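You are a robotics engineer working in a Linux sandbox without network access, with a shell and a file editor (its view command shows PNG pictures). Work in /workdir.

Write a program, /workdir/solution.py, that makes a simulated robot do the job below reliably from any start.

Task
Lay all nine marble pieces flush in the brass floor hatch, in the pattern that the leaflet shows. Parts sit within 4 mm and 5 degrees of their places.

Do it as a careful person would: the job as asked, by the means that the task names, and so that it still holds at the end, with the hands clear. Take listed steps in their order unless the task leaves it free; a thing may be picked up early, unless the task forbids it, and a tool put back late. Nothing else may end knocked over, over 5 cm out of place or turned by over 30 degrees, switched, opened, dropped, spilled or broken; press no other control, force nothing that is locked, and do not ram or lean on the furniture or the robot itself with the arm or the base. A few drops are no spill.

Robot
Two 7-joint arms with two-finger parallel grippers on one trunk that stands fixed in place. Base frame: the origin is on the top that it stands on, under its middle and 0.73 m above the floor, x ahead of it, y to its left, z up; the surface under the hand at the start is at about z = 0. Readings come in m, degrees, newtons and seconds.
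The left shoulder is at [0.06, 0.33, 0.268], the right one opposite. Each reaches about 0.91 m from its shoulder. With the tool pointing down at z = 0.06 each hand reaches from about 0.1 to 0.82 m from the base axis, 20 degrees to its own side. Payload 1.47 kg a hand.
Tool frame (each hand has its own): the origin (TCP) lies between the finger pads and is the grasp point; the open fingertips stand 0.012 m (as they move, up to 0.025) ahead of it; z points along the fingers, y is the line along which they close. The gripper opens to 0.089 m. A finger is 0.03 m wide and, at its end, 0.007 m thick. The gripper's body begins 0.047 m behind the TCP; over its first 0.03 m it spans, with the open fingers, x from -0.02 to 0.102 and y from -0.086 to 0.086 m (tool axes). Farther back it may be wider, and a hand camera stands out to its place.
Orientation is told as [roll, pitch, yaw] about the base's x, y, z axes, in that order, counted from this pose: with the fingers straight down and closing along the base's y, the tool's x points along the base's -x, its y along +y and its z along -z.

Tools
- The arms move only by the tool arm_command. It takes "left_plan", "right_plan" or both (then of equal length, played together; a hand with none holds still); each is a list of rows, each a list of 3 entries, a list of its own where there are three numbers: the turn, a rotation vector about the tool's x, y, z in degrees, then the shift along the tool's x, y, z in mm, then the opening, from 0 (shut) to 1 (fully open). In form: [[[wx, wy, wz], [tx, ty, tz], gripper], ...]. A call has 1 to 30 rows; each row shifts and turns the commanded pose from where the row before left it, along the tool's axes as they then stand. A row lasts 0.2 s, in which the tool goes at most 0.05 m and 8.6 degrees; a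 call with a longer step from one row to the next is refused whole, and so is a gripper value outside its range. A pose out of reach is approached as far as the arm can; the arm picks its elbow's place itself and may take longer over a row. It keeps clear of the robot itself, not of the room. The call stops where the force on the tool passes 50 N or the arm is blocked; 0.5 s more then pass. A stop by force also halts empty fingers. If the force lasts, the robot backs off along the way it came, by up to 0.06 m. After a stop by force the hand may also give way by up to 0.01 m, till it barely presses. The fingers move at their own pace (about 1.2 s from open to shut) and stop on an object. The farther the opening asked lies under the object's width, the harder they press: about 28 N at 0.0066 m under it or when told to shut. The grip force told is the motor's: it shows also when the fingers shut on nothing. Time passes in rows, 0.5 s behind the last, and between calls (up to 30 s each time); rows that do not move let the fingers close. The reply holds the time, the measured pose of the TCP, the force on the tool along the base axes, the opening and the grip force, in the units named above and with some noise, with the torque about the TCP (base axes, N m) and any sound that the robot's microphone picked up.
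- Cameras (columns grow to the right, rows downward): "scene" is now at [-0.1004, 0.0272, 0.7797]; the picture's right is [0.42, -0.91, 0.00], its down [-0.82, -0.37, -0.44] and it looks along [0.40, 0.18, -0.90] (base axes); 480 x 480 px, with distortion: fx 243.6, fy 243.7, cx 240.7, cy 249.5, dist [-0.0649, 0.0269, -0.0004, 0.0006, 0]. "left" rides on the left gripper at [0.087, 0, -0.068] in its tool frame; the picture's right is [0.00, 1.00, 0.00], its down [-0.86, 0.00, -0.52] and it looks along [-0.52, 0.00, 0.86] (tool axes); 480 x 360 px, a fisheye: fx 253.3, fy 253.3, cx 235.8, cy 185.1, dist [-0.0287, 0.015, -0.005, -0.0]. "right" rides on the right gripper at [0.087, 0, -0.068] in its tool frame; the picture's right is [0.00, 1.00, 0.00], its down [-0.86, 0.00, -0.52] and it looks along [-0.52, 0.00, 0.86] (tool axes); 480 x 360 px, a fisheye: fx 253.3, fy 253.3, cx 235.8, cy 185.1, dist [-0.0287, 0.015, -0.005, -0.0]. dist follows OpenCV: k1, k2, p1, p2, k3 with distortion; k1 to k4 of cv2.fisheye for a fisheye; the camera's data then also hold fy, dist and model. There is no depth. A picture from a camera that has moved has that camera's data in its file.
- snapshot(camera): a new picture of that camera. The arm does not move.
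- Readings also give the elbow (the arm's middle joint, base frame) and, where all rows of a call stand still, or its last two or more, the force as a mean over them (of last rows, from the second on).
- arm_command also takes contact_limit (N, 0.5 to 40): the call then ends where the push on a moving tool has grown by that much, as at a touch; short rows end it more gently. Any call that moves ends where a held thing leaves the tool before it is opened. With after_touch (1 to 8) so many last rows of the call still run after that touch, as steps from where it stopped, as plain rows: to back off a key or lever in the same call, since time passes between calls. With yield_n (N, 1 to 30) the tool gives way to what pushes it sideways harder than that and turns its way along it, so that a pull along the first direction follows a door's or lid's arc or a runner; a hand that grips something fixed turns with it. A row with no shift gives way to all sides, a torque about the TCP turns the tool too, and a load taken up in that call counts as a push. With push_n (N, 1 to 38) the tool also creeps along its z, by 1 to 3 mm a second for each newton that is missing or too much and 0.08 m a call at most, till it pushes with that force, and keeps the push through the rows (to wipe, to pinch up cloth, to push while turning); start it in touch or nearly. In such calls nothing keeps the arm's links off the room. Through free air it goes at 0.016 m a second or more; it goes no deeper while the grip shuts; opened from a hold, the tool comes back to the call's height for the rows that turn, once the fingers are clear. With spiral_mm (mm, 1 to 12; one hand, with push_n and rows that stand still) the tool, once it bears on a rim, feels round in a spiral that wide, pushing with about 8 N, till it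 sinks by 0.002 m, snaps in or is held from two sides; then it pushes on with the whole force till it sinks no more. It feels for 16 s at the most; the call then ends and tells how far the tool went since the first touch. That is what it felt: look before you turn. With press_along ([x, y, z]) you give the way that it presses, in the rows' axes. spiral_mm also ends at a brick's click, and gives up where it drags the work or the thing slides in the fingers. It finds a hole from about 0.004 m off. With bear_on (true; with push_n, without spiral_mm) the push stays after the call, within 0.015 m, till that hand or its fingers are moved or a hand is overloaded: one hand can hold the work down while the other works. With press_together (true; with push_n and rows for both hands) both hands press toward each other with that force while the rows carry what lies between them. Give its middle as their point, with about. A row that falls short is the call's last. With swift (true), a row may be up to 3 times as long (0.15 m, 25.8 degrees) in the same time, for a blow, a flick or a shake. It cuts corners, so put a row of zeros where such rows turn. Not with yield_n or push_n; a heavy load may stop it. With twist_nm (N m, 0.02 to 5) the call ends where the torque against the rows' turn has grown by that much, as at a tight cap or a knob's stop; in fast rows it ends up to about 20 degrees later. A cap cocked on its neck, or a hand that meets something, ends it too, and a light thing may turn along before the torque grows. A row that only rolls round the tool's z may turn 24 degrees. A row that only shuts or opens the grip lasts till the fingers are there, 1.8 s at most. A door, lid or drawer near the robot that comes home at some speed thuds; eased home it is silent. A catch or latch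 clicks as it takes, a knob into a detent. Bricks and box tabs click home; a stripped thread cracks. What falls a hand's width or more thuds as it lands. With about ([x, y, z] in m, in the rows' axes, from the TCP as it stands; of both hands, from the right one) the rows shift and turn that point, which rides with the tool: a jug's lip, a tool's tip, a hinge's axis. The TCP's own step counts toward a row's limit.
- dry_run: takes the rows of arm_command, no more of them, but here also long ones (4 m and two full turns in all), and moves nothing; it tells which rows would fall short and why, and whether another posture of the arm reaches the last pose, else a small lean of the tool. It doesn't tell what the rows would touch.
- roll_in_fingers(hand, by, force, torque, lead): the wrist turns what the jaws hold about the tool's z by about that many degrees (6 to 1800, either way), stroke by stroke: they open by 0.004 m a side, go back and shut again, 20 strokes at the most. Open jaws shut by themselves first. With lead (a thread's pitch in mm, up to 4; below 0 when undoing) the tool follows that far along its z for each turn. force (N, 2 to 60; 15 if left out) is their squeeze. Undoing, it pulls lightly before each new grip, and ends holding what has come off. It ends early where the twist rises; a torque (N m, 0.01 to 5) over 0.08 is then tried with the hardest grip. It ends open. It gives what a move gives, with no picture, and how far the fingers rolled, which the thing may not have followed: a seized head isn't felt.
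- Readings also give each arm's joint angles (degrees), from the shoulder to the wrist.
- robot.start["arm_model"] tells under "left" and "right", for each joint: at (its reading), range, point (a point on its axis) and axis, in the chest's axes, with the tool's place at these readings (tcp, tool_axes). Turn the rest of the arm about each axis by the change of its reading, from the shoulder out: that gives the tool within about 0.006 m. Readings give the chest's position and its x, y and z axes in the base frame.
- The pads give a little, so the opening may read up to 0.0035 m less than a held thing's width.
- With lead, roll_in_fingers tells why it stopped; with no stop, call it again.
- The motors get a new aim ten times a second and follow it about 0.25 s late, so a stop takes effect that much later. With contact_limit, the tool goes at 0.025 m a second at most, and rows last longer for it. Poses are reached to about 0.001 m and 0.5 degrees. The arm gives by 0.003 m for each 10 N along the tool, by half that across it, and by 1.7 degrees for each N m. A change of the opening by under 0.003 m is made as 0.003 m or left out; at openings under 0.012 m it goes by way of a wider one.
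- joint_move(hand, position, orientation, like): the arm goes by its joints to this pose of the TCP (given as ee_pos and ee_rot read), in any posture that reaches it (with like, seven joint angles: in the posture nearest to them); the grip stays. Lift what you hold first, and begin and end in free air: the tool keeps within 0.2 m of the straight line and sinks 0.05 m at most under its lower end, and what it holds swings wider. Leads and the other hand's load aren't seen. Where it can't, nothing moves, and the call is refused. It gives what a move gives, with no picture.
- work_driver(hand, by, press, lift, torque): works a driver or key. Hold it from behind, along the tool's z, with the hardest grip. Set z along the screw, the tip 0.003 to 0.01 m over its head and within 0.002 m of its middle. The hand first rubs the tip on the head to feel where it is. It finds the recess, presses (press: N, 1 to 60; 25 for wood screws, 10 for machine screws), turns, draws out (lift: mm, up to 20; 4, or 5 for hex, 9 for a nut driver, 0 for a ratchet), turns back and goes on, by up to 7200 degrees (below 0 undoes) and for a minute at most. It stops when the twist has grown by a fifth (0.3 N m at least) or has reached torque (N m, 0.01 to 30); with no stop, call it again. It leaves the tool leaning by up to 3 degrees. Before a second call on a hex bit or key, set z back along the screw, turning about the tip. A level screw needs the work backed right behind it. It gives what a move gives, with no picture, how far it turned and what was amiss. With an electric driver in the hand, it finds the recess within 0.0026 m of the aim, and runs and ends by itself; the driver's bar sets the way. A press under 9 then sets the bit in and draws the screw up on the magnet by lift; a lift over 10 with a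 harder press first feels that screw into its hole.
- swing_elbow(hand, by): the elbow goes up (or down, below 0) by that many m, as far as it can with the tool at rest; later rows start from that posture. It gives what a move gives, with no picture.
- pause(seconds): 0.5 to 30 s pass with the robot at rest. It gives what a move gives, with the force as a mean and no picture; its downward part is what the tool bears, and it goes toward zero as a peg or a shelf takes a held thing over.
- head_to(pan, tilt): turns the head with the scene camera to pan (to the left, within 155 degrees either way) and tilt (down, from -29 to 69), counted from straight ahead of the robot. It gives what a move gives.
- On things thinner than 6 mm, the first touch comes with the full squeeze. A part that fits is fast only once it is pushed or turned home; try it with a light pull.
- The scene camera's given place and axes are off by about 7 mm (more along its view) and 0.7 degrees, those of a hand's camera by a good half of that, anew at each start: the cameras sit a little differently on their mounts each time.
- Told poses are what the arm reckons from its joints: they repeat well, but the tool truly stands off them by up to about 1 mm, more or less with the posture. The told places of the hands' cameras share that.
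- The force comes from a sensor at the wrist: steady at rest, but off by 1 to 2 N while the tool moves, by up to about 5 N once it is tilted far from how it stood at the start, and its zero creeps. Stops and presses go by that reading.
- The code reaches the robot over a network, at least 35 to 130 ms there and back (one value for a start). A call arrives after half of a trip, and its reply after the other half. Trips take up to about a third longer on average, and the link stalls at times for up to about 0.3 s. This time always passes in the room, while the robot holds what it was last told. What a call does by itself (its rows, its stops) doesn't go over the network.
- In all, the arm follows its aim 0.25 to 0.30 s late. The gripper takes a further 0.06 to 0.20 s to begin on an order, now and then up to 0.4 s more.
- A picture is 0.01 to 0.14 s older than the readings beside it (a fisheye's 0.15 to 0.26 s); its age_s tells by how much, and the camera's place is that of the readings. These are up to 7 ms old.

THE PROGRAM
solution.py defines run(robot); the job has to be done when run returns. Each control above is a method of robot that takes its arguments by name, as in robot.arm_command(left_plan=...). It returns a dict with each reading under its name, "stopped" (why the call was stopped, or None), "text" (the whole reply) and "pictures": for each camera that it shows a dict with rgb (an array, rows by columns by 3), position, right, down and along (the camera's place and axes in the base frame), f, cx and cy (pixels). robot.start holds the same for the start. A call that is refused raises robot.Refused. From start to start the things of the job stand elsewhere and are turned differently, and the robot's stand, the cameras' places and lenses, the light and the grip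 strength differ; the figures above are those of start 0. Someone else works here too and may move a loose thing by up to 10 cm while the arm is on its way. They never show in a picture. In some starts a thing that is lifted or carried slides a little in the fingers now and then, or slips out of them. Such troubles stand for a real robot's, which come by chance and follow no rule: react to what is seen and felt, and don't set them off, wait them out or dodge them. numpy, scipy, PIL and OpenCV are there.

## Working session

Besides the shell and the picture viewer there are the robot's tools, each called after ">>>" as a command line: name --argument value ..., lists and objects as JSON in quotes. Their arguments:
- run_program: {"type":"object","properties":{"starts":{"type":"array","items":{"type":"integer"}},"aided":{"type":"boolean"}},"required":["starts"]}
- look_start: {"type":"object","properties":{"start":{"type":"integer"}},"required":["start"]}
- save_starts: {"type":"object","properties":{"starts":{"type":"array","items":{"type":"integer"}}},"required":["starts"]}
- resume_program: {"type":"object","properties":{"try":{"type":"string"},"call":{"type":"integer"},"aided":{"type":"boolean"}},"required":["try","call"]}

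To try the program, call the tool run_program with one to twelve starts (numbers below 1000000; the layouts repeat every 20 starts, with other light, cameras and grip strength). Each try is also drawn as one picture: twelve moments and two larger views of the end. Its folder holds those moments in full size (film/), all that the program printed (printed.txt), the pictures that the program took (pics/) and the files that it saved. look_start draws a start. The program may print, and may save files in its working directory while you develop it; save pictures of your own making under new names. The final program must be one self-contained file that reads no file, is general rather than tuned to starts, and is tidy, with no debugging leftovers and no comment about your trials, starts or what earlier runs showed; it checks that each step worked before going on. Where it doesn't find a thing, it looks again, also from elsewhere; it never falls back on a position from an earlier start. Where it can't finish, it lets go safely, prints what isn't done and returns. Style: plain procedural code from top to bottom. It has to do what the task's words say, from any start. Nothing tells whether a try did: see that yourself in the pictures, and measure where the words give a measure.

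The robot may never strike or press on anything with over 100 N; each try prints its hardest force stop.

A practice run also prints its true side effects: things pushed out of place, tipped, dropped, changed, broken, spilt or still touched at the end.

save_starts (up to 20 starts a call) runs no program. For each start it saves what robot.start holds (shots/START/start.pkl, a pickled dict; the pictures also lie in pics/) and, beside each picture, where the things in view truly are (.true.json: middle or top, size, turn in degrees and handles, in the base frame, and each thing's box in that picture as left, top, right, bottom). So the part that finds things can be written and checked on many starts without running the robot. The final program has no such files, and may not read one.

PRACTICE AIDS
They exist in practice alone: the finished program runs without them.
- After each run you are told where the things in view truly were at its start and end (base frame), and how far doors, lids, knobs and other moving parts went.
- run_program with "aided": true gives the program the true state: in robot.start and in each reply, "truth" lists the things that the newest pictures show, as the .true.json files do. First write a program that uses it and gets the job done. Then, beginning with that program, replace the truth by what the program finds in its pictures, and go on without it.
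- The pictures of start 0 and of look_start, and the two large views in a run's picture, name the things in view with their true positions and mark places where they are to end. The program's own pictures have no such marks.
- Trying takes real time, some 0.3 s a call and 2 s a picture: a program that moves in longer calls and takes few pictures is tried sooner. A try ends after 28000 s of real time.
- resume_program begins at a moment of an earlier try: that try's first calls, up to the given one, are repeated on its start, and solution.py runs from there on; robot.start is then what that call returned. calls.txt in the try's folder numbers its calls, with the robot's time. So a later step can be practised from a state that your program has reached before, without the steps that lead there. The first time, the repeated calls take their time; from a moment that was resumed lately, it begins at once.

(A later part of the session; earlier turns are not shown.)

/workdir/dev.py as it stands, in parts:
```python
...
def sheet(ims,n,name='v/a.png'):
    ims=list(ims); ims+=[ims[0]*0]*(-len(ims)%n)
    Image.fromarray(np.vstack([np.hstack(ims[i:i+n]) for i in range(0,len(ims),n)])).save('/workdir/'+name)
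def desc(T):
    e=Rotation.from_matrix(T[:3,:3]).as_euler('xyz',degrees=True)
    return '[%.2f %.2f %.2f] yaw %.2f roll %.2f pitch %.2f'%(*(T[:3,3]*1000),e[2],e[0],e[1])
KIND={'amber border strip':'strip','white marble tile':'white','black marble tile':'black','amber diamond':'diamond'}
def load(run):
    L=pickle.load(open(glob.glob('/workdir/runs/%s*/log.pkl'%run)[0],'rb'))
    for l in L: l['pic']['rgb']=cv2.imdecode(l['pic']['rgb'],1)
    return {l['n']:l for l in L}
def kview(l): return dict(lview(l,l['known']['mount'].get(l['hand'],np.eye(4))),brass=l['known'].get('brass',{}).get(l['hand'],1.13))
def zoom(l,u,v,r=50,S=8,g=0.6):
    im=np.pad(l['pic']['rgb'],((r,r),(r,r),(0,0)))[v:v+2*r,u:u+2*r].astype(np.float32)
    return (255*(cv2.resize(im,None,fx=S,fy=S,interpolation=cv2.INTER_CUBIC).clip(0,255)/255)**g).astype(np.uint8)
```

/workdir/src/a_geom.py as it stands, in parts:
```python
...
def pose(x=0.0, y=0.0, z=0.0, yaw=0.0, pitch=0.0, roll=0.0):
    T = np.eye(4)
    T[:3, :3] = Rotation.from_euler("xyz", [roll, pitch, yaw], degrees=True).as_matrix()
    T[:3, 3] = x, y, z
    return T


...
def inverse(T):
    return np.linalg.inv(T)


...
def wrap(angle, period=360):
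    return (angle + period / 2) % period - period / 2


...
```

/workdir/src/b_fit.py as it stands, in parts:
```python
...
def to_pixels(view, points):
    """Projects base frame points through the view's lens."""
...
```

```bash
cd /workdir && W=200 ./q 027 113 180 300 | grep -v '^      w' | head -120
```

```text
#180 creep (left, ([221.9 273.3 53.9|y54.4]), 4, 0.015) -> False [-115.4 210.6 86.0|y30.0 r0.2 p-0.1] w0.0339[0.4, 0.0, 0.5]
#181 pick (left, 5, [15.0 0.0 23.9|y0.0]) -> None 
#181 advance () -> None ====================
#181 best_plan ((5, 6), (2, 3)) -> (6, left, [-30.0 0.0 23.9|y0.0], 2) 
#184 sight_piece ((view184), 6) -> True ([282.0 171.0 6.2|y-173.4], 0.7729)
#186 sight_piece ((view184, view186), 6) -> True ([282.4 171.1 6.5|y-173.3], 0.7856)
#188 sight_piece ((view184, view186, view188), 6) -> True ([282.7 170.8 7.1|y-173.4], 0.7235)
#189 creep (left, ([312.5 174.3 45.9|y-173.4]), 4, 0.015) -> True [-22.2 114.9 24.5|y-171.4 r-0.2 p0.0] w0.0339[0.2, 0.0, 0.0]
   #190 arm_command left [0.3125, 0.1742, 0.0328] w 0.0339 F [0.1, 0.1, 0.7] TOUCH
#190 creep (left, ([312.5 174.3 31.9|y-173.4])) -> False [-21.9 114.9 10.8|y-171.4 r0.3 p0.2] w0.0339[0.1, 0.1, 0.7]
#192 pick (left, 6, [-30.0 0.0 23.9|y0.0]) -> [-29.9 0.0 25.2|y0.0 r0.0 p-0.2] 
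#195 raise_elbow (left) -> None [4.6, -30.1, 11.9, 171.6, 9.7, 38.6, 14.0]
   #198 TRUTH [('strip', (0.213, 0.261, 0.016), 55.0, 0), ('strip', (0.333, 0.109, 0.05), 178.0, 0)]
#198 sight_held (view198, strip, [-29.9 0.0 25.2|y0.0 r0.0 p-0.2]) -> [-30.0 -0.9 25.9|y-0.2 r0.2 p-1.0] 
#198 follow_hatch (view198, 0.003) -> True [331.0 59.0 22.0|y-1.9]
   #200 TRUTH [('strip', (0.335, 0.121, 0.035), 178.0, 1)]
#200 sight_held (view200, strip, [-30.0 -0.9 25.9|y-0.2 r0.2 p-1.0]) -> [-29.3 -1.0 22.9|y0.3 r0.3 p-2.1] 
#200 follow_hatch (view200, 0.0012) -> True [330.8 58.5 22.0|y-1.9]
   #202 TRUTH [('strip', (0.333, 0.12, 0.032), 178.0, 2)]
#202 sight_held (view202, strip, [-29.3 -1.0 22.9|y0.3 r0.3 p-2.1]) -> [-30.0 -0.6 24.3|y-0.2 r0.4 p-1.6] 
#202 follow_hatch (view202, 0.0012) -> True [330.8 58.7 22.0|y-1.9]
   #204 TRUTH [('strip', (0.333, 0.121, 0.034), 178.0, 1)]
#204 sight_held (view204, strip, [-30.0 -0.6 24.3|y-0.2 r0.4 p-1.6]) -> [-29.6 -1.4 22.3|y0.4 r0.4 p-2.6] 
#204 follow_hatch (view204, 0.0012) -> True [330.6 58.8 22.0|y-1.9]
   #206 TRUTH [('strip', (0.333, 0.12, 0.031), 179.0, 2)]
#206 sight_held (view206, strip, [-29.6 -1.4 22.3|y0.4 r0.4 p-2.6]) -> [-30.1 -0.8 24.6|y-0.2 r0.5 p-1.4] 
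#206 follow_hatch (view206, 0.0012) -> True [330.8 58.7 22.0|y-1.9]
   #208 TRUTH [('strip', (0.334, 0.12, 0.033), 178.0, 1)]
#208 sight_held (view208, strip, [-30.1 -0.8 24.6|y-0.2 r0.5 p-1.4]) -> [-30.3 -0.7 24.6|y-0.2 r0.5 p-1.3] 
#208 follow_hatch (view208, 0.0012) -> True [330.5 58.8 22.0|y-1.9]
#211 creep (left, ([344.3 192.8 47.4|y178.0 r-0.3 p0.4]), 2.5, 0.004) -> True [9.9 134.4 25.9|y179.9 r-0.2 p0.4] w0.0245[0.1, 0.0, -1.1]
   #212 arm_command left [0.3451, 0.1925, 0.0412] w 0.0245 F [-1.0, 0.2, 1.5] TOUCH
#212 creep (left, ([344.3 192.8 31.4|y178.0 r-0.3 p0.4]), 2.5) -> False [10.2 134.1 19.2|y179.9 r-0.2 p0.3] w0.0245[-1.0, 0.2, 1.5]
#215 set_aside (left, strip, [-29.9 0.0 25.2|y0.0 r0.0 p-0.2]) -> None ((strip, [315.4 193.6 15.8|y178.0 r-0.2 p0.1]))
#218 creep (left, ([306.0 59.6 39.2|y178.1]), 4, 0.003) -> True [-24.3 0.2 17.0|y180.0 r0.0 p-0.2] w0.0000[0.2, 0.2, 0.2]
#219 creep (left, ([294.0 60.0 39.2|y178.1]), 6) -> True [-35.5 0.3 17.2|y-179.9 r0.1 p0.1] w0.0000[3.6, -0.8, 0.0]
#220 snug (left, 1) -> True 
#223 creep (left, ([355.0 58.0 39.2|y178.1]), 4, 0.003) -> True [24.6 -0.8 16.9|y-179.9 r0.0 p-0.2] w0.0000[0.2, -0.1, 0.4]
#224 creep (left, ([367.0 57.6 39.2|y178.1]), 6) -> True [36.5 0.3 17.6|y179.8 r0.2 p0.0] w0.0000[0.2, 0.0, 0.1]
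#225 snug (left, 0) -> True 
#225 lay (left, strip, [-29.9 0.0 25.2|y0.0 r0.0 p-0.2], 2) -> None (1, 0)
#225 advance () -> None ====================
#225 best_plan ((5, 6), (2, 3)) -> (6, left, [0.0 0.0 23.9|y0.0], 2) 
   #228 TRUTH [('strip', (0.316, 0.187, 0.013), 175.0, 32)]
#228 note_pieces ((view228), arr) -> None ((black, [215.2 -304.8 6.7|y-51.1]), (black, [362.8 -267.6 14.8|y29.6]), (white, [225.5 -118.8 15.2|y-56.2]), (white, [399.0 -101.8 15.2|y-25.4]), (diamond, [
#228 sight_piece ((view228), 6) -> False ([394.6 82.1 23.7|y-92.1], 0.6449)
#228 pick (left, 6, [0.0 0.0 23.9|y0.0]) -> None 
#228 advance () -> None ====================
#228 best_plan ((5, 6), (2, 3)) -> (6, left, [0.0 0.0 23.9|y0.0], 2) 
#231 sight_piece ((view231), 6) -> True ([346.6 193.8 24.3|y175.7], 0.5887)
#233 note_pieces ((view233), arr) -> None ((black, [215.2 -304.8 6.7|y-51.1]), (black, [362.8 -267.6 14.8|y29.6]), (white, [225.5 -118.8 15.2|y-56.2]), (white, [399.0 -101.8 15.2|y-25.4]), (diamond, [
#233 sight_piece ((view231, view233), 6) -> False ([395.6 81.6 19.7|y-91.9], 0.6352)
#233 pick (left, 6, [0.0 0.0 23.9|y0.0]) -> None 
#233 advance () -> None ====================
#233 best_plan ((5, 6), (2, 3)) -> (6, right, [0.0 0.0 23.9|y0.0], 3) 
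#237 raise_elbow (left) -> None [-40.2, -37.3, -12.8, 137.1, -8.0, 80.0, -138.8]
#239 raise_elbow (right) -> None [0.1, -47.5, 9.2, 142.8, 6.7, 84.5, -84.5]
#242 note_pieces ((view242), arr) -> None ((black, [215.2 -304.8 6.7|y-51.1]), (black, [362.8 -267.6 14.8|y29.6]), (white, [225.5 -118.8 15.2|y-56.2]), (white, [399.0 -101.8 15.2|y-25.4]), (diamond, [
#242 sight_piece ((view242), 6) -> False ([395.9 86.6 19.8|y88.0], 0.6502)
#242 pick (right, 6, [0.0 0.0 23.9|y0.0]) -> None 
#242 advance () -> None ====================
#242 best_plan ((5, 6), (2, 3)) -> (6, right, [0.0 0.0 23.9|y0.0], 3) 
#245 sight_piece ((view245), 6) -> False ([351.7 186.2 15.7|y-3.7 r-13.2 p-1.7], 0.6051)
#245 pick (right, 6, [0.0 0.0 23.9|y0.0]) -> None 
#245 advance () -> None ====================
#245 best_plan ((5, 6), (2, 3)) -> (6, right, [-15.0 0.0 23.9|y0.0], 3) 
#248 note_pieces ((view248), arr) -> None ((black, [215.2 -304.8 6.7|y-51.1]), (black, [362.8 -267.6 14.8|y29.6]), (white, [225.5 -118.8 15.2|y-56.2]), (white, [399.0 -101.8 15.2|y-25.4]), (diamond, [
#248 sight_piece ((view248), 6) -> False ([399.0 23.8 5.8|y-91.3], 0.6812)
#248 pick (right, 6, [-15.0 0.0 23.9|y0.0]) -> None 
#248 advance () -> None ====================
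#248 best_plan ((5, 6), (2, 3)) -> (6, left, [0.0 0.0 23.9|y0.0], 2) 
#252 unwind (right) -> None [[-40.0, -37.4, -13.0, 137.1, -8.2, 80.0, -138.7], [40.3, -6.2, 0.1, 111.9, 0.1, 74.4, -49.6]][[0.2179, 0.5794, 0.2992], [0.4003, -0.0402, 0.2997]]
#254 raise_elbow (right) -> None [-52.1, -36.3, -3.8, 137.2, -2.2, 79.1, -144.9]
#256 raise_elbow (left) -> None [0.7, -47.3, 8.7, 142.7, 6.6, 84.4, -83.8]
#259 sight_piece ((view259), 6) -> True ([294.4 191.5 24.1|y176.7 r11.8 p6.2], 0.6733)
#261 sight_piece ((view259, view261), 6) -> True ([291.0 191.3 33.2|y175.7 r-20.8 p-0.3], 0.4962)
#263 note_pieces ((view263), arr) -> None ((black, [215.2 -304.8 6.7|y-51.1]), (black, [362.8 -267.6 14.8|y29.6]), (white, [225.5 -118.8 15.2|y-56.2]), (white, [399.0 -101.8 15.2|y-25.4]), (diamond, [
#263 sight_piece ((view259, view261, view263), 6) -> False ([267.7 60.8 15.9|y-90.7 r-3.4 p-2.3], 0.8824)
#263 pick (left, 6, [0.0 0.0 23.9|y0.0]) -> None 
#263 advance () -> None ====================
#269 note_pieces ((view266, view269), arr) -> None ((black, [215.2 -304.8 6.7|y-51.1]), (black, [362.8 -267.6 14.8|y29.6]), (white, [225.5 -118.8 15.2|y-56.2]), (white, [399.0 -101.8 15.2|y-25.4]), (d
#275 note_pieces ((view272, view275), arr) -> None ((black, [215.2 -304.8 6.7|y-51.1]), (black, [362.8 -267.6 14.8|y29.6]), (white, [225.5 -118.8 15.2|y-56.2]), (white, [399.0 -101.8 15.2|y-25.4]), (d
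#284 note_pieces ((view278, view281, view284)) -> None ((black, [215.2 -304.8 6.7|y-51.1]), (black, [362.8 -267.6 14.8|y29.6]), (white, [225.5 -118.8 15.2|y-56.2]), (white, [399.0 -101.8 15.2|y-25.4])
#284 search (strip) -> None 
#284 best_plan ((6), (2, 3)) -> (6, left, [0.0 0.0 27.9|y0.0], None) 
#287 sight_piece ((view287), 6) -> False ([270.2 43.7 32.0|y-93.5 r-5.6 p6.5], 0.7185)
#287 pick (left, 6, [0.0 0.0 27.9|y0.0]) -> None 
#287 advance () -> None ====================
#287 best_plan ((6), (2, 3)) -> (6, left, [0.0 0.0 23.9|y0.0], 2) 
#290 sight_piece ((view290), 6) -> True ([262.5 48.7 32.7|y-92.1 r-17.0 p7.1], 0.7558)
#292 sight_piece ((view290, view292), 6) -> True ([262.3 46.2 18.0|y-92.2 r-18.6 p-0.4], 0.6)
#294 sight_piece ((view290, view292, view294), 6) -> True ([267.2 37.9 17.4|y-92.2], 0.5623)
#295 creep (left, ([267.2 37.9 53.9|y-92.2]), 4, 0.015) -> True [-62.3 -23.4 32.2|y-90.3 r0.1 p0.3] w0.0339[0.5, 0.0, 0.3]
   #296 arm_command left [0.267, 0.0373, 0.0462] w 0.0339 F [0.2, 0.1, 0.4] TOUCH
#296 creep (left, ([267.2 37.9 39.9|y-92.2])) -> False [-62.8 -23.5 24.2|y-90.4 r-0.1 p0.3] w0.0339[0.2, 0.1, 0.4]
#297 pick (left, 6, [0.0 0.0 23.9|y0.0]) -> None 
#297 advance () -> None ====================
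#297 best_plan ((6), (2, 3)) -> None 
#297 best_drag (strip, [267.2 37.9 17.4|y-92.2], ((strip, [268.0 60.8 14.0|y-91.9]), (strip, [393.0 56.7 14.0|y88.1]), (black, [215.2 -304.8 6.7|y-51.1]), (black, [362.8 -267.6 14.8|y29.6]), (white, [
```

View /workdir/start0/pics/000_scene.png

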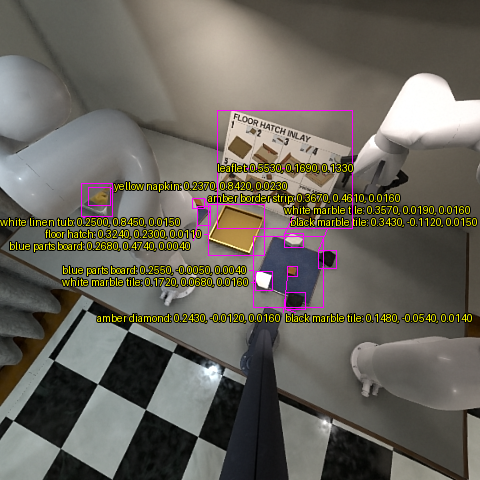

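```bash
cd /workdir && ls shots | head -30; ls shots/3 shots/3/pics; python3 - <<'E'
from dev import *
L=load('027_start114')
n=sorted(L)
print([(k,L[k]['hand'],L[k]['tag']) for k in n[:20]])
for t in L[n[0]]['truth']: print(t)
E
```

```text
0
1
10
11
12
13
14
15
16
17
18
19
2
3
4
5
6
7
8
9
shots/3:
pics
start.pkl

shots/3/pics:
000_left.json
000_left.png
000_left.true.json
000_right.json
000_right.png
000_right.true.json
000_scene.json
000_scene.png
000_scene.true.json
[(9, 'scene', 'spot_hatch'), (14, 'right', 'calibrate'), (17, 'right', 'calibrate'), (20, 'right', 'calibrate'), (23, 'right', 'calibrate'), (26, 'right', 'look_from'), (29, 'right', 'look_from'), (32, 'right', 'look_from'), (41, 'left', 'calibrate'), (44, 'left', 'calibrate'), (47, 'left', 'calibrate'), (50, 'left', 'calibrate'), (53, 'left', 'look_from'), (56, 'left', 'look_from'), (59, 'left', 'look_from'), (62, 'left', 'pick'), (64, 'left', 'pick'), (66, 'left', 'pick'), (73, 'left', 'align'), (75, 'left', 'align')]
{'name': 'floor hatch', 'centre': [0.343, 0.173, 0.011], 'size': [0.162, 0.162, 0.022], 'yaw': -92.0, 'tilt': 0, 'foot_top_z': [0.0, 0.022]}
{'name': 'amber border strip', 'centre': [0.231, 0.38, 0.016], 'size': [0.149, 0.024, 0.016], 'yaw': -90.0, 'tilt': 0, 'foot_top_z': [0.008, 0.024]}
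{'name': 'white marble tile', 'centre': [0.247, -0.001, 0.016], 'size': [0.049, 0.049, 0.016], 'yaw': 106.0, 'tilt': 0, 'foot_top_z': [0.008, 0.024]}
{'name': 'amber border strip', 'centre': [0.286, 0.408, 0.016], 'size': [0.149, 0.024, 0.016], 'yaw': -91.0, 'tilt': 0, 'foot_top_z': [0.008, 0.024]}
{'name': 'black marble tile', 'centre': [0.395, -0.135, 0.016], 'size': [0.049, 0.049, 0.016], 'yaw': 86.0, 'tilt': 0, 'foot_top_z': [0.008, 0.024]}
{'name': 'amber border strip', 'centre': [0.343, 0.38, 0.016], 'size': [0.149, 0.024, 0.016], 'yaw': -90.0, 'tilt': 0, 'foot_top_z': [0.008, 0.024]}
{'name': 'white marble tile', 'centre': [0.418, -0.024, 0.014], 'size': [0.049, 0.049, 0.016], 'yaw': 88.0, 'tilt': 14, 'foot_top_z': [-0.001, 0.028]}
{'name': 'amber border strip', 'centre': [0.399, 0.38, 0.016], 'size': [0.149, 0.024, 0.016], 'yaw': -90.0, 'tilt': 0, 'foot_top_z': [0.008, 0.024]}
{'name': 'black marble tile', 'centre': [0.178, -0.228, 0.008], 'size': [0.049, 0.049, 0.016], 'yaw': -2.0, 'tilt': 0, 'foot_top_z': [0.0, 0.016]}
{'name': 'amber diamond', 'centre': [0.305, -0.044, 0.016], 'size': [0.026, 0.026, 0.016], 'yaw': -97.0, 'tilt': 0, 'foot_top_z': [0.008, 0.024]}
{'name': 'yellow napkin', 'centre': [0.287, 0.792, 0.023], 'corners': [[0.308, 0.861, 0.026], [0.259, 0.879, 0.027], [0.273, 0.713, 0.02], [0.349, 0.755, 0.009]], 'top_z': 0.053, 'own_corners': [[0.274, 0.802, 0.007], [0.323, 0.727, 0.005], [0.292, 0.756, 0.046], [0.3, 0.844, 0.005]], 'lies_open': 0.15}
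{'name': 'blue parts board', 'centre': [0.315, 0.38, 0.004], 'size': [0.19, 0.22, 0.008], 'yaw': -90.0, 'tilt': 0, 'foot_top_z': [0.0, 0.008]}
{'name': 'white linen tub', 'centre': [0.3, 0.795, 0.015], 'size': [0.22, 0.16, 0.03], 'yaw': -90.0, 'tilt': 0, 'foot_top_z': [0.0, 0.03]}
```

```bash
cd /workdir && ls runs | tr '\n' ' ' | cut -c1-6000; du -sh runs; df -h . | tail -1; cat t35.py
```

```text
002_start1 003_start8 004_start8 005_start1 006_start16 007_start16 008_start16 009_start16 010_start16 011_start16 011_start2 011_start3 012_start16 013_start16 013_start3 014_start16 015_start13 015_start19 015_start3 015_start8 016_start13 017_start10 017_start17 017_start8 017_start9 018_start20 018_start24 018_start25 018_start26 018_start27 018_start31 018_start32 018_start34 018_start35 018_start38 019_start20 019_start41 019_start42 019_start43 019_start47 019_start48 019_start49 019_start50 019_start53 019_start56 019_start57 019_start59 020_start43 020_start44 020_start45 020_start46 020_start51 020_start52 020_start54 020_start55 020_start58 020_start60 020_start61 020_start62 021_start52 022_start60 022_start63 022_start64 022_start65 022_start66 022_start67 022_start68 022_start69 022_start70 022_start73 022_start76 022_start77 023_start76 024_start44 024_start58 024_start61 024_start63 024_start67 024_start70 025_start100 025_start101 025_start102 025_start103 025_start104 025_start105 025_start106 025_start107 025_start108 025_start109 025_start110 025_start111 026_start58 027_start112 027_start113 027_start114 027_start115 027_start116 027_start117 027_start118 027_start119 027_start148 027_start156 027_start160 027_start168 
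4.4G	runs
/dev/vda        252G  6.1G   76G   8% /
# the finder on logged look_from groups; looks for ALL kinds as if one were missing
from dev import *
from multiprocessing import Pool
import sys
def job(d):
    run=d.split('/')[-1]; L=load(run); out=[]; groups=[]; last=None
    for n,l in L.items():
        if l['tag'] in('look_from','<listcomp>'):
            if last is not None and last['hand']==l['hand'] and n-last['n']<8 and len(groups[-1])<3 and len(l['known']['loose'])==len(last['known']['loose']): groups[-1].append(l)
            else: groups.append([l])
            last=l
        else: last=None
    for g in groups:
        known.clear(); known.update(pickle.loads(pickle.dumps(g[-1]['known']))); known['doubted']=[]
        n0=len(known['loose']); miss={k:missing(k) for k in OUTLINE}
        if not any(miss.values()): continue
        note_pieces([kview(l) for l in g])
        tr=[t for l in g for t in l['truth'] if t['name'] in KIND]
        for k,T in known['loose'][n0:]:
            e=min([(np.hypot(*(np.array(t['centre'][:2])-T[:2,3])),t['tilt']) for t in tr if KIND[t['name']]==k],default=(9,0))
            out.append((run,g[0]['n'],k,round(e[0]*1000,1),e[1],round(tilt_of(T)),desc(T)))
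    return out
ds=sorted(sum((glob.glob('runs/%s*'%a) for a in sys.argv[1:]),[]))
with Pool(2) as p: A=sum(p.map(job,ds),[])
print(len(A))
for r in A:
    if r[3]>8 or r[4]>60 or r[5]>60: print(r)
```

```bash
cd /workdir && python3 - <<'E'
from dev import *
import sys
seen={}
for d in sorted(glob.glob('runs/0[12]*_start*'))[::-1]:
    s=int(d.split('start')[1])
    if s%20 in seen or not glob.glob(d+'/log.pkl'): continue
    L=pickle.load(open(d+'/log.pkl','rb'))
    if not L or not L[0]['truth'] or L[0]['hand']!='scene': continue
    B={}; H=None
    for l in L[:16]:
        for t in l['truth'] or []:
            if 'board' in t['name']: B[round(t['centre'][1],1)]=t
            if 'hatch' in t['name'] and H is None: H=t
    seen[s%20]=d
    Th=pose(*H['centre'][:2],0,wrap(H['yaw'],90))
    print(s%20,d,'hatch',H['centre'][:2],wrap(H['yaw'],90),[(desc(inverse(Th)@pose(*t['centre'],t['yaw']))[:36],t['size']) for t in B.values()])
E
```

```text
8 runs/027_start168 hatch [0.269, 0.119] -4.0 [('[-18.71 210.21 4.00] yaw -86.00 roll', [0.19, 0.22, 0.008]), ('[1.66 -224.43 4.00] yaw -86.00 roll ', [0.2, 0.2, 0.008])]
0 runs/027_start160 hatch [0.324, 0.23] 2.0 [('[-47.45 245.81 4.00] yaw -103.00 rol', [0.19, 0.22, 0.008]), ('[-77.16 -232.45 4.00] yaw -92.00 rol', [0.2, 0.2, 0.008])]
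16 runs/027_start156 hatch [0.347, 0.068] -7.0 [('[-57.60 206.52 4.00] yaw -83.00 roll', [0.19, 0.22, 0.008]), ('[-6.08 -229.45 4.00] yaw -77.00 roll', [0.2, 0.2, 0.008])]
19 runs/027_start119 hatch [0.3, 0.165] 0.0 [('[15.00 215.00 4.00] yaw -90.00 roll ', [0.19, 0.22, 0.008]), ('[5.00 -220.00 4.00] yaw -90.00 roll ', [0.2, 0.2, 0.008])]
18 runs/027_start118 hatch [0.309, 0.133] -4.0 [('[-7.76 196.94 4.00] yaw -86.00 roll ', [0.19, 0.22, 0.008]), ('[12.61 -237.70 4.00] yaw -86.00 roll', [0.2, 0.2, 0.008])]
17 runs/027_start117 hatch [0.324, 0.156] -2.0 [('[-17.51 243.54 4.00] yaw -96.00 roll', [0.19, 0.22, 0.008]), ('[-7.87 -204.40 4.00] yaw -88.00 roll', [0.2, 0.2, 0.008])]
15 runs/027_start115 hatch [0.3, 0.215] 0.0 [('[15.00 215.00 4.00] yaw -90.00 roll ', [0.19, 0.22, 0.008]), ('[4.00 -212.00 4.00] yaw -95.00 roll ', [0.2, 0.2, 0.008])]
14 runs/027_start114 hatch [0.343, 0.173] -2.0 [('[-35.21 205.90 4.00] yaw -88.00 roll', [0.19, 0.22, 0.008]), ('[-30.40 -218.19 4.00] yaw -95.00 rol', [0.2, 0.2, 0.008])]
13 runs/027_start113 hatch [0.331, 0.058] -2.0 [('[-16.06 230.58 4.00] yaw -93.00 roll', [0.19, 0.22, 0.008]), ('[-11.28 -221.53 4.00] yaw -96.00 rol', [0.2, 0.2, 0.008])]
12 runs/027_start112 hatch [0.338, 0.17] -12.0 [('[-66.61 222.00 4.00] yaw -76.00 roll', [0.19, 0.22, 0.008]), ('[14.50 -226.94 4.00] yaw -78.00 roll', [0.2, 0.2, 0.008])]
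10 runs/024_start70 hatch [0.359, 0.173] 0.0 [('[-50.00 218.00 4.00] yaw -93.00 roll', [0.19, 0.22, 0.008]), ('[-54.00 -228.00 4.00] yaw -90.00 rol', [0.2, 0.2, 0.008])]
7 runs/024_start67 hatch [0.3, 0.165] 0.0 [('[14.00 202.00 4.00] yaw -90.00 roll ', [0.19, 0.22, 0.008]), ('[6.00 -218.00 4.00] yaw -91.00 roll ', [0.2, 0.2, 0.008])]
3 runs/024_start63 hatch [0.339, 0.179] 4.0 [('[-9.92 202.18 4.00] yaw -94.00 roll ', [0.19, 0.22, 0.008]), ('[-50.24 -231.06 4.00] yaw -94.00 rol', [0.2, 0.2, 0.008])]
1 runs/024_start61 hatch [0.302, 0.162] -4.0 [('[-2.26 204.34 4.00] yaw -86.00 roll ', [0.19, 0.22, 0.008]), ('[22.35 -204.94 4.00] yaw -87.00 roll', [0.2, 0.2, 0.008])]
4 runs/024_start44 hatch [0.3, 0.215] 0.0 [('[3.00 234.00 4.00] yaw -96.00 roll 0', [0.19, 0.22, 0.008]), ('[11.00 -223.00 4.00] yaw -96.00 roll', [0.2, 0.2, 0.008])]
9 runs/022_start69 hatch [0.316, 0.126] 4.0 [('[13.23 203.57 4.00] yaw -94.00 roll ', [0.19, 0.22, 0.008]), ('[-27.09 -229.67 4.00] yaw -94.00 rol', [0.2, 0.2, 0.008])]
6 runs/022_start66 hatch [0.358, 0.168] 0.0 [('[-45.00 252.00 4.00] yaw -92.00 roll', [0.19, 0.22, 0.008]), ('[-53.00 -206.00 4.00] yaw -85.00 rol', [0.2, 0.2, 0.008])]
5 runs/022_start65 hatch [0.31, 0.108] -6.0 [('[-12.05 258.15 4.00] yaw -71.00 roll', [0.19, 0.22, 0.008]), ('[17.29 -212.36 4.00] yaw -84.00 roll', [0.2, 0.2, 0.008])]
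2 runs/020_start62 hatch [0.333, 0.165] -9.0 [('[-51.41 209.54 4.00] yaw -81.00 roll', [0.19, 0.22, 0.008]), ('[6.76 -221.67 4.00] yaw -81.00 roll ', [0.2, 0.2, 0.008])]
11 runs/020_start51 hatch [0.311, 0.159] -10.0 [('[-34.44 218.34 4.00] yaw -80.00 roll', [0.19, 0.22, 0.008]), ('[30.44 -212.95 4.00] yaw -79.00 roll', [0.2, 0.2, 0.008])]
```

```bash
cd /workdir && cat p; for d in runs/01[89]_* runs/02[0247]_*; do r=$(basename $d); r=${r%%_*}; s=${d##*start}; W=250 ./p $r $s 2>/dev/null | awk -v tag="$r $s" '/left the tool/{print tag, substr($0,1,70); want=1; next} want&&/TRUTH/{print "        ", substr($0,1,150); want=0}'; done | head -120
```

```text
#!/bin/bash
# p RUN START [from] [to]
grep -v '^ *$' /workdir/runs/$1_start$2/printed.txt | sed -e 's/stopped in row [0-9]* (\(left\|right\) hand): //' -e 's/the force on the tool changed by as much as was asked.*/TOUCH/' -e 's/ r-\?0.0 p-\?0.0//g' | cut -c1-${W:-190} | sed -n "${3:-1},${4:-\$}p"
018 24    #68 arm_command left [0.2718, 0.4253, 0.0772] w 0.0129 F [-0.1, 0.0
            #71 TRUTH [('strip', (0.279, 0.448, 0.016), 89.0, 0)]
018 26    #360 arm_command right [0.3361, 0.0005, 0.0791] w 0.0148 F [-0.3, 0
            #363 TRUTH [('diamond', (0.331, -0.056, 0.016), -26.0, 0)]
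018 31    #69 arm_command left [0.2757, 0.3189, 0.077] w 0.0121 F [0.0, 0.0, 
            #72 TRUTH [('strip', (0.28, 0.341, 0.016), 123.0, 0)]
018 31    #236 arm_command left [0.2868, 0.0963, 0.078] w 0.0371 F [-0.1, 0.1
            #239 TRUTH [('white', (0.28, 0.025, 0.016), 116.0, 0)]
018 32    #280 arm_command left [0.3609, -0.1131, 0.0775] w 0.0371 F [-0.2, 0
            #283 TRUTH [('black', (0.367, -0.142, 0.016), -20.0, 0)]
018 34    #89 arm_command left [0.2843, 0.2524, 0.0779] w 0.0125 F [-0.1, -0.
            #92 TRUTH [('strip', (0.287, 0.344, 0.016), -92.0, 0)]
018 34    #355 arm_command right [0.2094, -0.2077, 0.0767] w 0.0368 F [0.1, 0
            #358 TRUTH [('black', (0.181, -0.224, 0.008), 0.0, 0)]
018 34    #418 arm_command right [0.3042, -0.0442, 0.0658] w 0.0141 F [-0.3, 
            #421 TRUTH [('diamond', (0.304, -0.044, 0.016), -97.0, 0)]
019 42    #69 arm_command left [0.2845, 0.3836, 0.0784] w 0.0121 F [-0.2, -0.
            #72 TRUTH [('strip', (0.288, 0.409, 0.016), 93.0, 0)]
019 42    #339 arm_command right [0.2563, -0.2384, 0.0779] w 0.0367 F [-0.2, 
            #342 TRUTH [('black', (0.222, -0.218, 0.008), -66.0, 0)]
019 50    #101 arm_command left [0.3603, 0.3866, 0.0583] w 0.012 F [-0.2, -0.
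            #104 TRUTH [('strip', (0.36, 0.386, 0.016), -97.0, 0)]
019 53    #305 arm_command right [0.2745, -0.2981, 0.0684] w 0.0371 F [-0.3, 
            #308 TRUTH [('black', (0.251, -0.303, 0.008), -46.0, 0)]
019 53    #354 arm_command right [0.3187, -0.0917, 0.078] w 0.014 F [0.0, -0.
            #357 TRUTH [('diamond', (0.313, -0.118, 0.016), -63.0, 0)]
019 56    #293 arm_command left [0.3234, -0.1224, 0.0782] w 0.0368 F [0.1, 0.
            #296 TRUTH [('black', (0.326, -0.187, 0.025), 60.0, 30), ('diamond', (0.314, -0.16, 0.016), -85.0, 0)]
020 43    #318 arm_command right [0.2001, -0.0365, 0.0781] w 0.0367 F [-0.6, 
            #321 TRUTH [('black', (0.149, -0.118, 0.008), 42.0, 0)]
020 45    #102 arm_command left [0.3581, 0.1046, 0.0759] w 0.0119 F [-0.2, -0
            #105 TRUTH [('strip', (0.362, 0.109, 0.021), 93.0, 9)]
020 45    #153 arm_command left [0.3998, 0.3351, 0.0773] w 0.0119 F [0.2, -0.
            #156 TRUTH [('strip', (0.408, 0.377, 0.016), -108.0, 0)]
020 45    #249 arm_command left [0.2284, -0.0369, 0.0779] w 0.0377 F [0.0, -0
            #252 TRUTH [('white', (0.224, -0.054, 0.016), -36.0, 0), ('white', (0.338, -0.031, 0.016), -63.0, 0)]
020 45    #346 arm_command left [0.3935, -0.1945, 0.0494] w 0.0377 F [0.1, 0.
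            #356 TRUTH [('black', (0.392, -0.194, 0.016), 41.0, 0)]
020 55    #304 arm_command right [0.2992, -0.27, 0.0774] w 0.0368 F [0.7, 0.3
            #307 TRUTH [('black', (0.273, -0.189, 0.008), 94.0, 0)]
020 55    #358 arm_command left [0.2927, 0.0382, 0.0779] w 0.014 F [0.4, 0.2,
            #361 TRUTH [('diamond', (0.271, 0.051, 0.016), -24.0, 0)]
020 62    #212 arm_command left [0.2918, 0.095, 0.0785] w 0.0376 F [0.0, 0.0,
            #215 TRUTH [('white', (0.27, 0.026, 0.016), 104.0, 0), ('white', (0.381, -0.012, 0.016), 151.0, 0)]
022 64    #193 arm_command left [0.2505, 0.0792, 0.0788] w 0.0371 F [-0.5, 0.
            #196 TRUTH [('white', (0.242, 0.02, 0.016), 28.0, 0)]
022 64    #335 arm_command right [0.2489, 0.0375, 0.078] w 0.0367 F [0.3, -0.
            #338 TRUTH [('black', (0.236, 0.005, 0.016), -127.0, 0)]
022 76    #394 arm_command right [0.3283, -0.0493, 0.0771] w 0.0141 F [-0.4, 
            #397 TRUTH [('diamond', (0.326, -0.076, 0.016), -141.0, 0)]
022 76    #413 arm_command right [0.3416, 0.0299, 0.077] w 0.0141 F [-0.4, 0.
            #416 TRUTH [('diamond', (0.312, -0.025, 0.013), 157.0, 90)]
022 76    #636 arm_command left [0.2283, 0.1272, 0.0782] w 0.0143 F [0.4, 0.6
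            #639 TRUTH [('diamond', (0.211, 0.129, 0.008), 146.0, 0)]
022 77    #99 arm_command left [0.3714, 0.1536, 0.0738] w 0.012 F [0.0, 0.2, 
            #102 TRUTH [('strip', (0.37, 0.154, 0.014), 90.0, 0)]
027 112    #348 arm_command right [0.3226, 0.07, 0.078] w 0.0141 F [0.1, -0.3,
            #351 TRUTH [('diamond', (0.308, 0.075, 0.015), -173.0, 132)]
027 113    #71 arm_command left [0.2854, 0.139, 0.0772] w 0.0123 F [0.4, 0.1, 
            #74 TRUTH [('strip', (0.283, 0.17, 0.008), -174.0, 0)]
027 113    #443 arm_command left [0.2703, -0.0572, 0.0774] w 0.0371 F [0.1, -0
            #446 TRUTH [('white', (0.226, -0.118, 0.016), -56.0, 0)]
027 113    #462 arm_command left [0.2786, -0.0435, 0.0782] w 0.0374 F [0.0, 0.
            #465 TRUTH [('white', (0.232, -0.109, 0.016), -59.0, 0)]
027 113    #561 arm_command right [0.3215, -0.1512, 0.0791] w 0.0371 F [0.1, -
            #564 TRUTH [('black', (0.31, -0.239, 0.016), -26.0, 0)]
027 115    #197 arm_command left [0.2463, 0.4461, 0.0775] w 0.0121 F [0.4, 0.1
            #200 TRUTH [('strip', (0.192, 0.477, 0.018), 128.0, 97)]
027 115    #294 arm_command left [0.2291, 0.0125, 0.0565] w 0.0374 F [0.3, -0.
            #297 TRUTH [('white', (0.23, 0.014, 0.016), 63.0, 0)]
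027 115    #422 arm_command right [0.2667, -0.211, 0.0781] w 0.0367 F [-0.7, 0
            #425 TRUTH [('black', (0.228, -0.123, 0.008), 77.0, 0)]
027 116    #355 arm_command right [0.3289, -0.0453, 0.0781] w 0.014 F [-0.2, 0
            #358 TRUTH [('diamond', (0.326, -0.073, 0.016), -138.0, 0)]
027 118    #310 arm_command right [0.2829, -0.0283, 0.0786] w 0.0367 F [-0.1, 
            #313 TRUTH [('black', (0.281, -0.064, 0.016), -134.0, 0)]
027 148    #103 arm_command left [0.3435, 0.3048, 0.0778] w 0.0122 F [-0.1, 0.
            #106 TRUTH [('strip', (0.345, 0.325, 0.016), -94.0, 0)]
027 148    #123 arm_command left [0.3356, 0.2679, 0.0781] w 0.0125 F [-0.1, 0.
            #126 TRUTH [('strip', (0.34, 0.288, 0.016), -126.0, 0)]
027 156    #297 arm_command left [0.3278, -0.0559, 0.0783] w 0.0372 F [0.1, 0.
            #300 TRUTH [('black', (0.327, -0.095, 0.016), 106.0, 0)]
```

```bash
cd /workdir && W=170 ./q 027 112 345 700 | grep -E "TRUTH|pick |lay |set_aside|topple|drag|force on" | head -70
```

```text
#346 pick (right, 0, [0.0 0.0 23.9|y0.0]) -> [0.0 0.0 24.3|y0.0 r0.0 p-0.1] 
#348 lay (right, diamond, [0.0 0.0 24.3|y0.0 r0.0 p-0.1], 8) -> None (1, 0, 2, 3, 5, 4, 7, 6)
   #351 TRUTH [('diamond', (0.308, 0.075, 0.015), -173.0, 132)]
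#363 pick (right, 0, [-0.0 -17.6 24.2|y-90.0 r0.0 p45.0]) -> None 
#372 pick (left, 0, [0.0 0.0 23.9|y-90.0]) -> None 
#383 pick (left, 0, [0.0 0.0 23.9|y-90.0]) -> None 
#386 pick (left, 0, [-0.0 -12.4 25.0|y-90.0 r0.0 p30.0]) -> None 
#480 pick (left, 0, [0.0 0.0 23.9|y0.0]) -> None 
#496 pick (right, 0, [0.0 0.0 23.9|y0.0]) -> None 
   #503 arm_command right [0.3206, -0.0183, 0.0381] w 0.0359 F [-0.3, 0.0, 0.7] the force on the tool passed its limit at 69 N (the readings are from after the []
#506 pick (right, 0, [-12.4 0.0 25.0|y180.0 r0.0 p30.0]) -> None 
#534 pick (right, 0, [0.0 0.0 23.9|y180.0]) -> [-0.1 0.0 24.0|y180.0 r0.0 p-0.1] 
   #537 TRUTH [('diamond', (0.339, 0.17, 0.051), -57.0, 172)]
   #539 TRUTH [('diamond', (0.337, 0.17, 0.034), -57.0, 174)]
#549 lay (right, diamond, [-0.1 0.0 24.0|y180.0 r0.0 p-0.1], 8) -> None (1, 0, 2, 3, 5, 4, 7, 6, 8)
   #552 TRUTH [('diamond', (0.339, 0.171, 0.014), -57.0, 180)]
```

```bash
cd /workdir && python3 - <<'E'
from dev import *
L=load('027_start112'); M=load('027_start116')
print([n for n in L if 335<n<560]); print([(n,M[n]['tag']) for n in M if n>345])
def crop(l,kind='diamond',r=60,S=4):
    v=kview(l); ts=[t for t in l['truth'] if KIND.get(t['name'])==kind]
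    p=to_pixels(v,np.array(ts[0]['centre']))
    return zoom(l,int(p[0]),int(p[1]),r,S,0.8)
ns=[n for n in L if 335<n<560]
sheet([crop(L[n]) for n in ns if n in (338,340,342,351,528,530,532,537,539)][:12],3)
E
```

```text
[338, 340, 342, 351, 354, 357, 359, 361, 372, 375, 378, 380, 386, 389, 392, 395, 398, 401, 404, 407, 416, 419, 422, 425, 428, 431, 440, 443, 446, 449, 452, 455, 464, 467, 470, 475, 480, 489, 491, 493, 500, 502, 504, 526, 528, 530, 537, 539, 552, 555, 558]
[(347, 'pick'), (349, 'pick'), (358, 'look_from'), (361, 'look_from'), (364, 'pick'), (366, 'pick'), (368, 'pick'), (375, 'align'), (377, 'align'), (390, 'look_from'), (393, 'look_from'), (396, 'look_from')]
```

View /workdir/v/a.png

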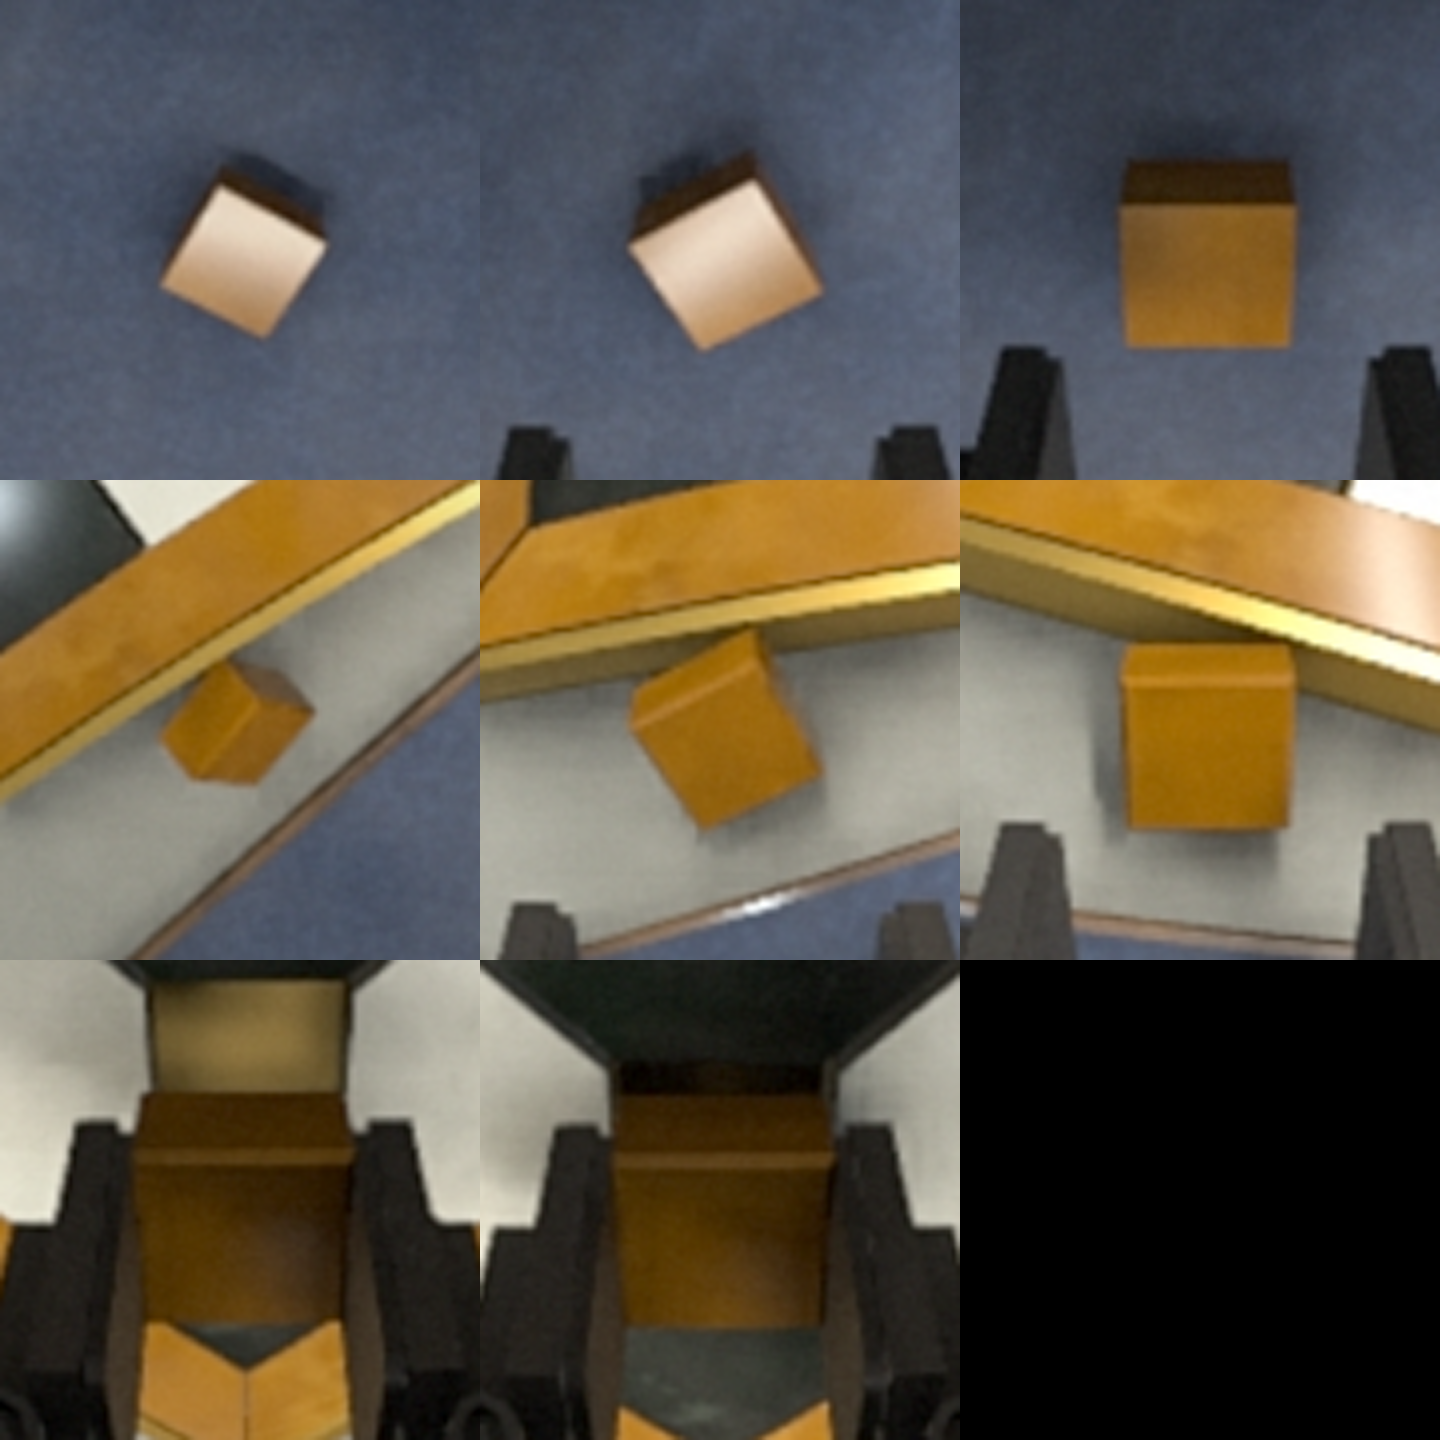

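```bash
cd /workdir && W=150 ./q 027 114 260 900 | grep -E "TRUTH|drag|touch|force on|topple|END|Not done" | sed -e 's/, ((strip.*//' | head -50; echo; W=170 ./q 027 112 348 530 | grep -E "TRUTH|sight_piece|best_plan|creep|note_" | sed -e 's/(view[0-9, view]*)//' | cut -c1-130 | head -60
```

```text
   #271 arm_command left [0.3932, 0.0758, 0.0517] w 0.0339 F [-0.1, 0.0, 0.2] the force on the tool passed its limit at 50 N (the readings are from af
#281 best_drag (strip, [361.0 60.5 12.6|y-7.1 r-28.3 p-0.2]
#284 touch (strip, [361.0 60.5 12.6|y-7.1 r-28.3 p-0.2]) -> right 
#287 drag_clear (5) -> None 
   #290 TRUTH [('strip', (0.36, 0.058, 0.012), -7.0, 29)]
   #470 TRUTH [('strip', (0.345, 0.235, 0.014), 178.0, 0)]
#476 best_drag (strip, [361.0 60.1 13.2|y-7.3 r-27.6 p0.5]
#479 touch (strip, [361.0 60.1 13.2|y-7.3 r-27.6 p0.5]) -> right 
#482 drag_clear (5) -> None 
   #485 TRUTH [('strip', (0.373, 0.058, 0.012), -8.0, 28), ('black', (0.395, -0.136, 0.016), 86.0, 0), ('white', (0.419, -0.025, 0.014), 88.0, 14)]

   #351 TRUTH [('diamond', (0.308, 0.075, 0.015), -173.0, 132)]
#354 note_pieces (, arr) -> None ((diamond, [308.0 78.0 16.2|y8.3]))
#354 best_plan ((0), (8)) -> (0, right, [-0.0 -17.6 24.2|y-90.0 r0.0 p45.0], None) 
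#357 sight_piece (, 0) -> True ([308.5 73.7 12.9|y5.0], 0.6808)
#359 sight_piece (, 0) -> True ([307.3 70.9 6.9|y14.7], 0.4883)
#361 sight_piece (, 0) -> True ([309.7 68.8 11.0|y7.2 r25.3 p-2.4], 0.6184)
#362 creep (right, ([313.8 29.6 30.1|y-76.2 r7.0 p70.1]), 4, 0.015) -> False [5.4 -144.7 8.7|y-63.8 r6.8 p68.8] w0.0363[0.3, -0.6,
#363 best_plan ((0), (8)) -> (0, left, [0.0 0.0 23.9|y-90.0], 8) 
#372 note_pieces (, arr) -> None ((diamond, [307.4 75.4 13.9|y7.9 r46.0 p3.8]))
#372 sight_piece (, 0) -> False ([396.7 122.2 15.4|y70.7 r-23.4 p15.7], 0.5642)
#372 best_plan ((0), (8)) -> (0, left, [0.0 0.0 23.9|y-90.0], 8) 
#375 sight_piece (, 0) -> True ([307.6 76.8 10.9|y5.9], 0.6805)
#378 sight_piece (, 0) -> True ([308.3 73.3 3.6|y5.5], 0.6067)
#380 sight_piece (, 0) -> True ([308.0 73.8 19.0|y7.8 r-23.8 p-8.0], 0.5655)
#381 creep (left, ([301.1 88.3 53.3|y-85.7 r8.8 p-23.6]), 4, 0.015) -> True [-19.2 -87.8 31.7|y-73.4 r8.8 p-24.0] w0.0359[-0.2, -0
#382 creep (left, ([303.7 82.9 40.6|y-85.7 r8.8 p-23.6])) -> False [-17.1 -90.9 25.3|y-73.4 r8.7 p-23.4] w0.0359[0.1, -0.5, 0.6]
#383 best_plan ((0), (8)) -> (0, left, [-0.0 -12.4 25.0|y-90.0 r0.0 p30.0], None) 
#386 note_pieces (, arr) -> None ()
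#386 sight_piece (, 0) -> False ([374.4 226.5 18.2|y70.5 r-13.5 p-13.9], 0.5501)
#392 note_pieces (, arr) -> None ()
#398 note_pieces (, arr) -> None ()
#407 note_pieces () -> None ()
#422 note_pieces () -> None ()
#431 note_pieces () -> None ()
#446 note_pieces () -> None ()
#455 note_pieces () -> None ()
#470 note_pieces () -> None ()
#475 note_pieces () -> None ((diamond, [300.5 66.7 15.5|y77.3]))
#475 best_plan ((0), (8)) -> (0, left, [0.0 0.0 23.9|y0.0], 8) 
#480 sight_piece (, 0) -> False ([307.0 71.6 12.0|y95.9], 0.7149)
#480 best_plan ((0), (8)) -> (0, right, [0.0 0.0 23.9|y0.0], 8) 
#489 sight_piece (, 0) -> True ([307.6 71.5 14.7|y106.2 r17.3 p3.7], 0.8385)
#491 sight_piece (, 0) -> True ([309.0 76.0 19.1|y98.2], 0.6621)
#493 sight_piece (, 0) -> True ([308.1 77.8 14.0|y98.4], 0.6644)
#494 creep (right, ([308.1 77.8 53.9|y98.4]), 4, 0.015) -> True [-10.6 -96.6 31.4|y110.5 r-0.1 p-0.1] w0.0359[0.1, 0.3, 0.6]
#495 creep (right, ([308.1 77.8 39.9|y98.4])) -> False [-10.1 -97.1 25.0|y110.4 r-0.2 p-0.1] w0.0359[-0.6, 0.1, 1.8]
#496 best_plan ((0), (8)) -> (0, right, [-12.4 0.0 25.0|y180.0 r0.0 p30.0], None) 
#500 sight_piece (, 0) -> True ([309.0 75.2 12.4|y97.0 r-1.0 p-45.4], 0.8554)
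#502 sight_piece (, 0) -> True ([308.5 74.5 13.9|y97.0 r-0.9 p-54.1], 0.851)
#504 sight_piece (, 0) -> True ([307.5 74.2 18.0|y95.8 r3.5 p-46.6], 0.7228)
#505 creep (right, ([313.9 34.3 29.4|y-91.6 r-10.3 p76.5]), 4, 0.015) -> False [21.3 -185.8 17.1|y-72.7 r-0.1 p74.8] w0.0359[-0.4,
#506 best_plan ((0), (8)) -> (0, left, [0.0 0.0 23.9|y180.0], 8) 
#521 best_plan ((0), (8)) -> (0, right, [0.0 0.0 23.9|y180.0], 8) 
#526 sight_piece (, 0) -> True ([308.8 74.4 14.9|y97.2 r0.5 p-47.6], 0.8812)
#528 sight_piece (, 0) -> True ([308.6 74.1 14.8|y97.5 r-0.2 p-56.2], 0.8802)
#530 sight_piece (, 0) -> True ([308.5 74.1 14.3|y97.2 r-0.5 p-55.8], 0.8611)
```

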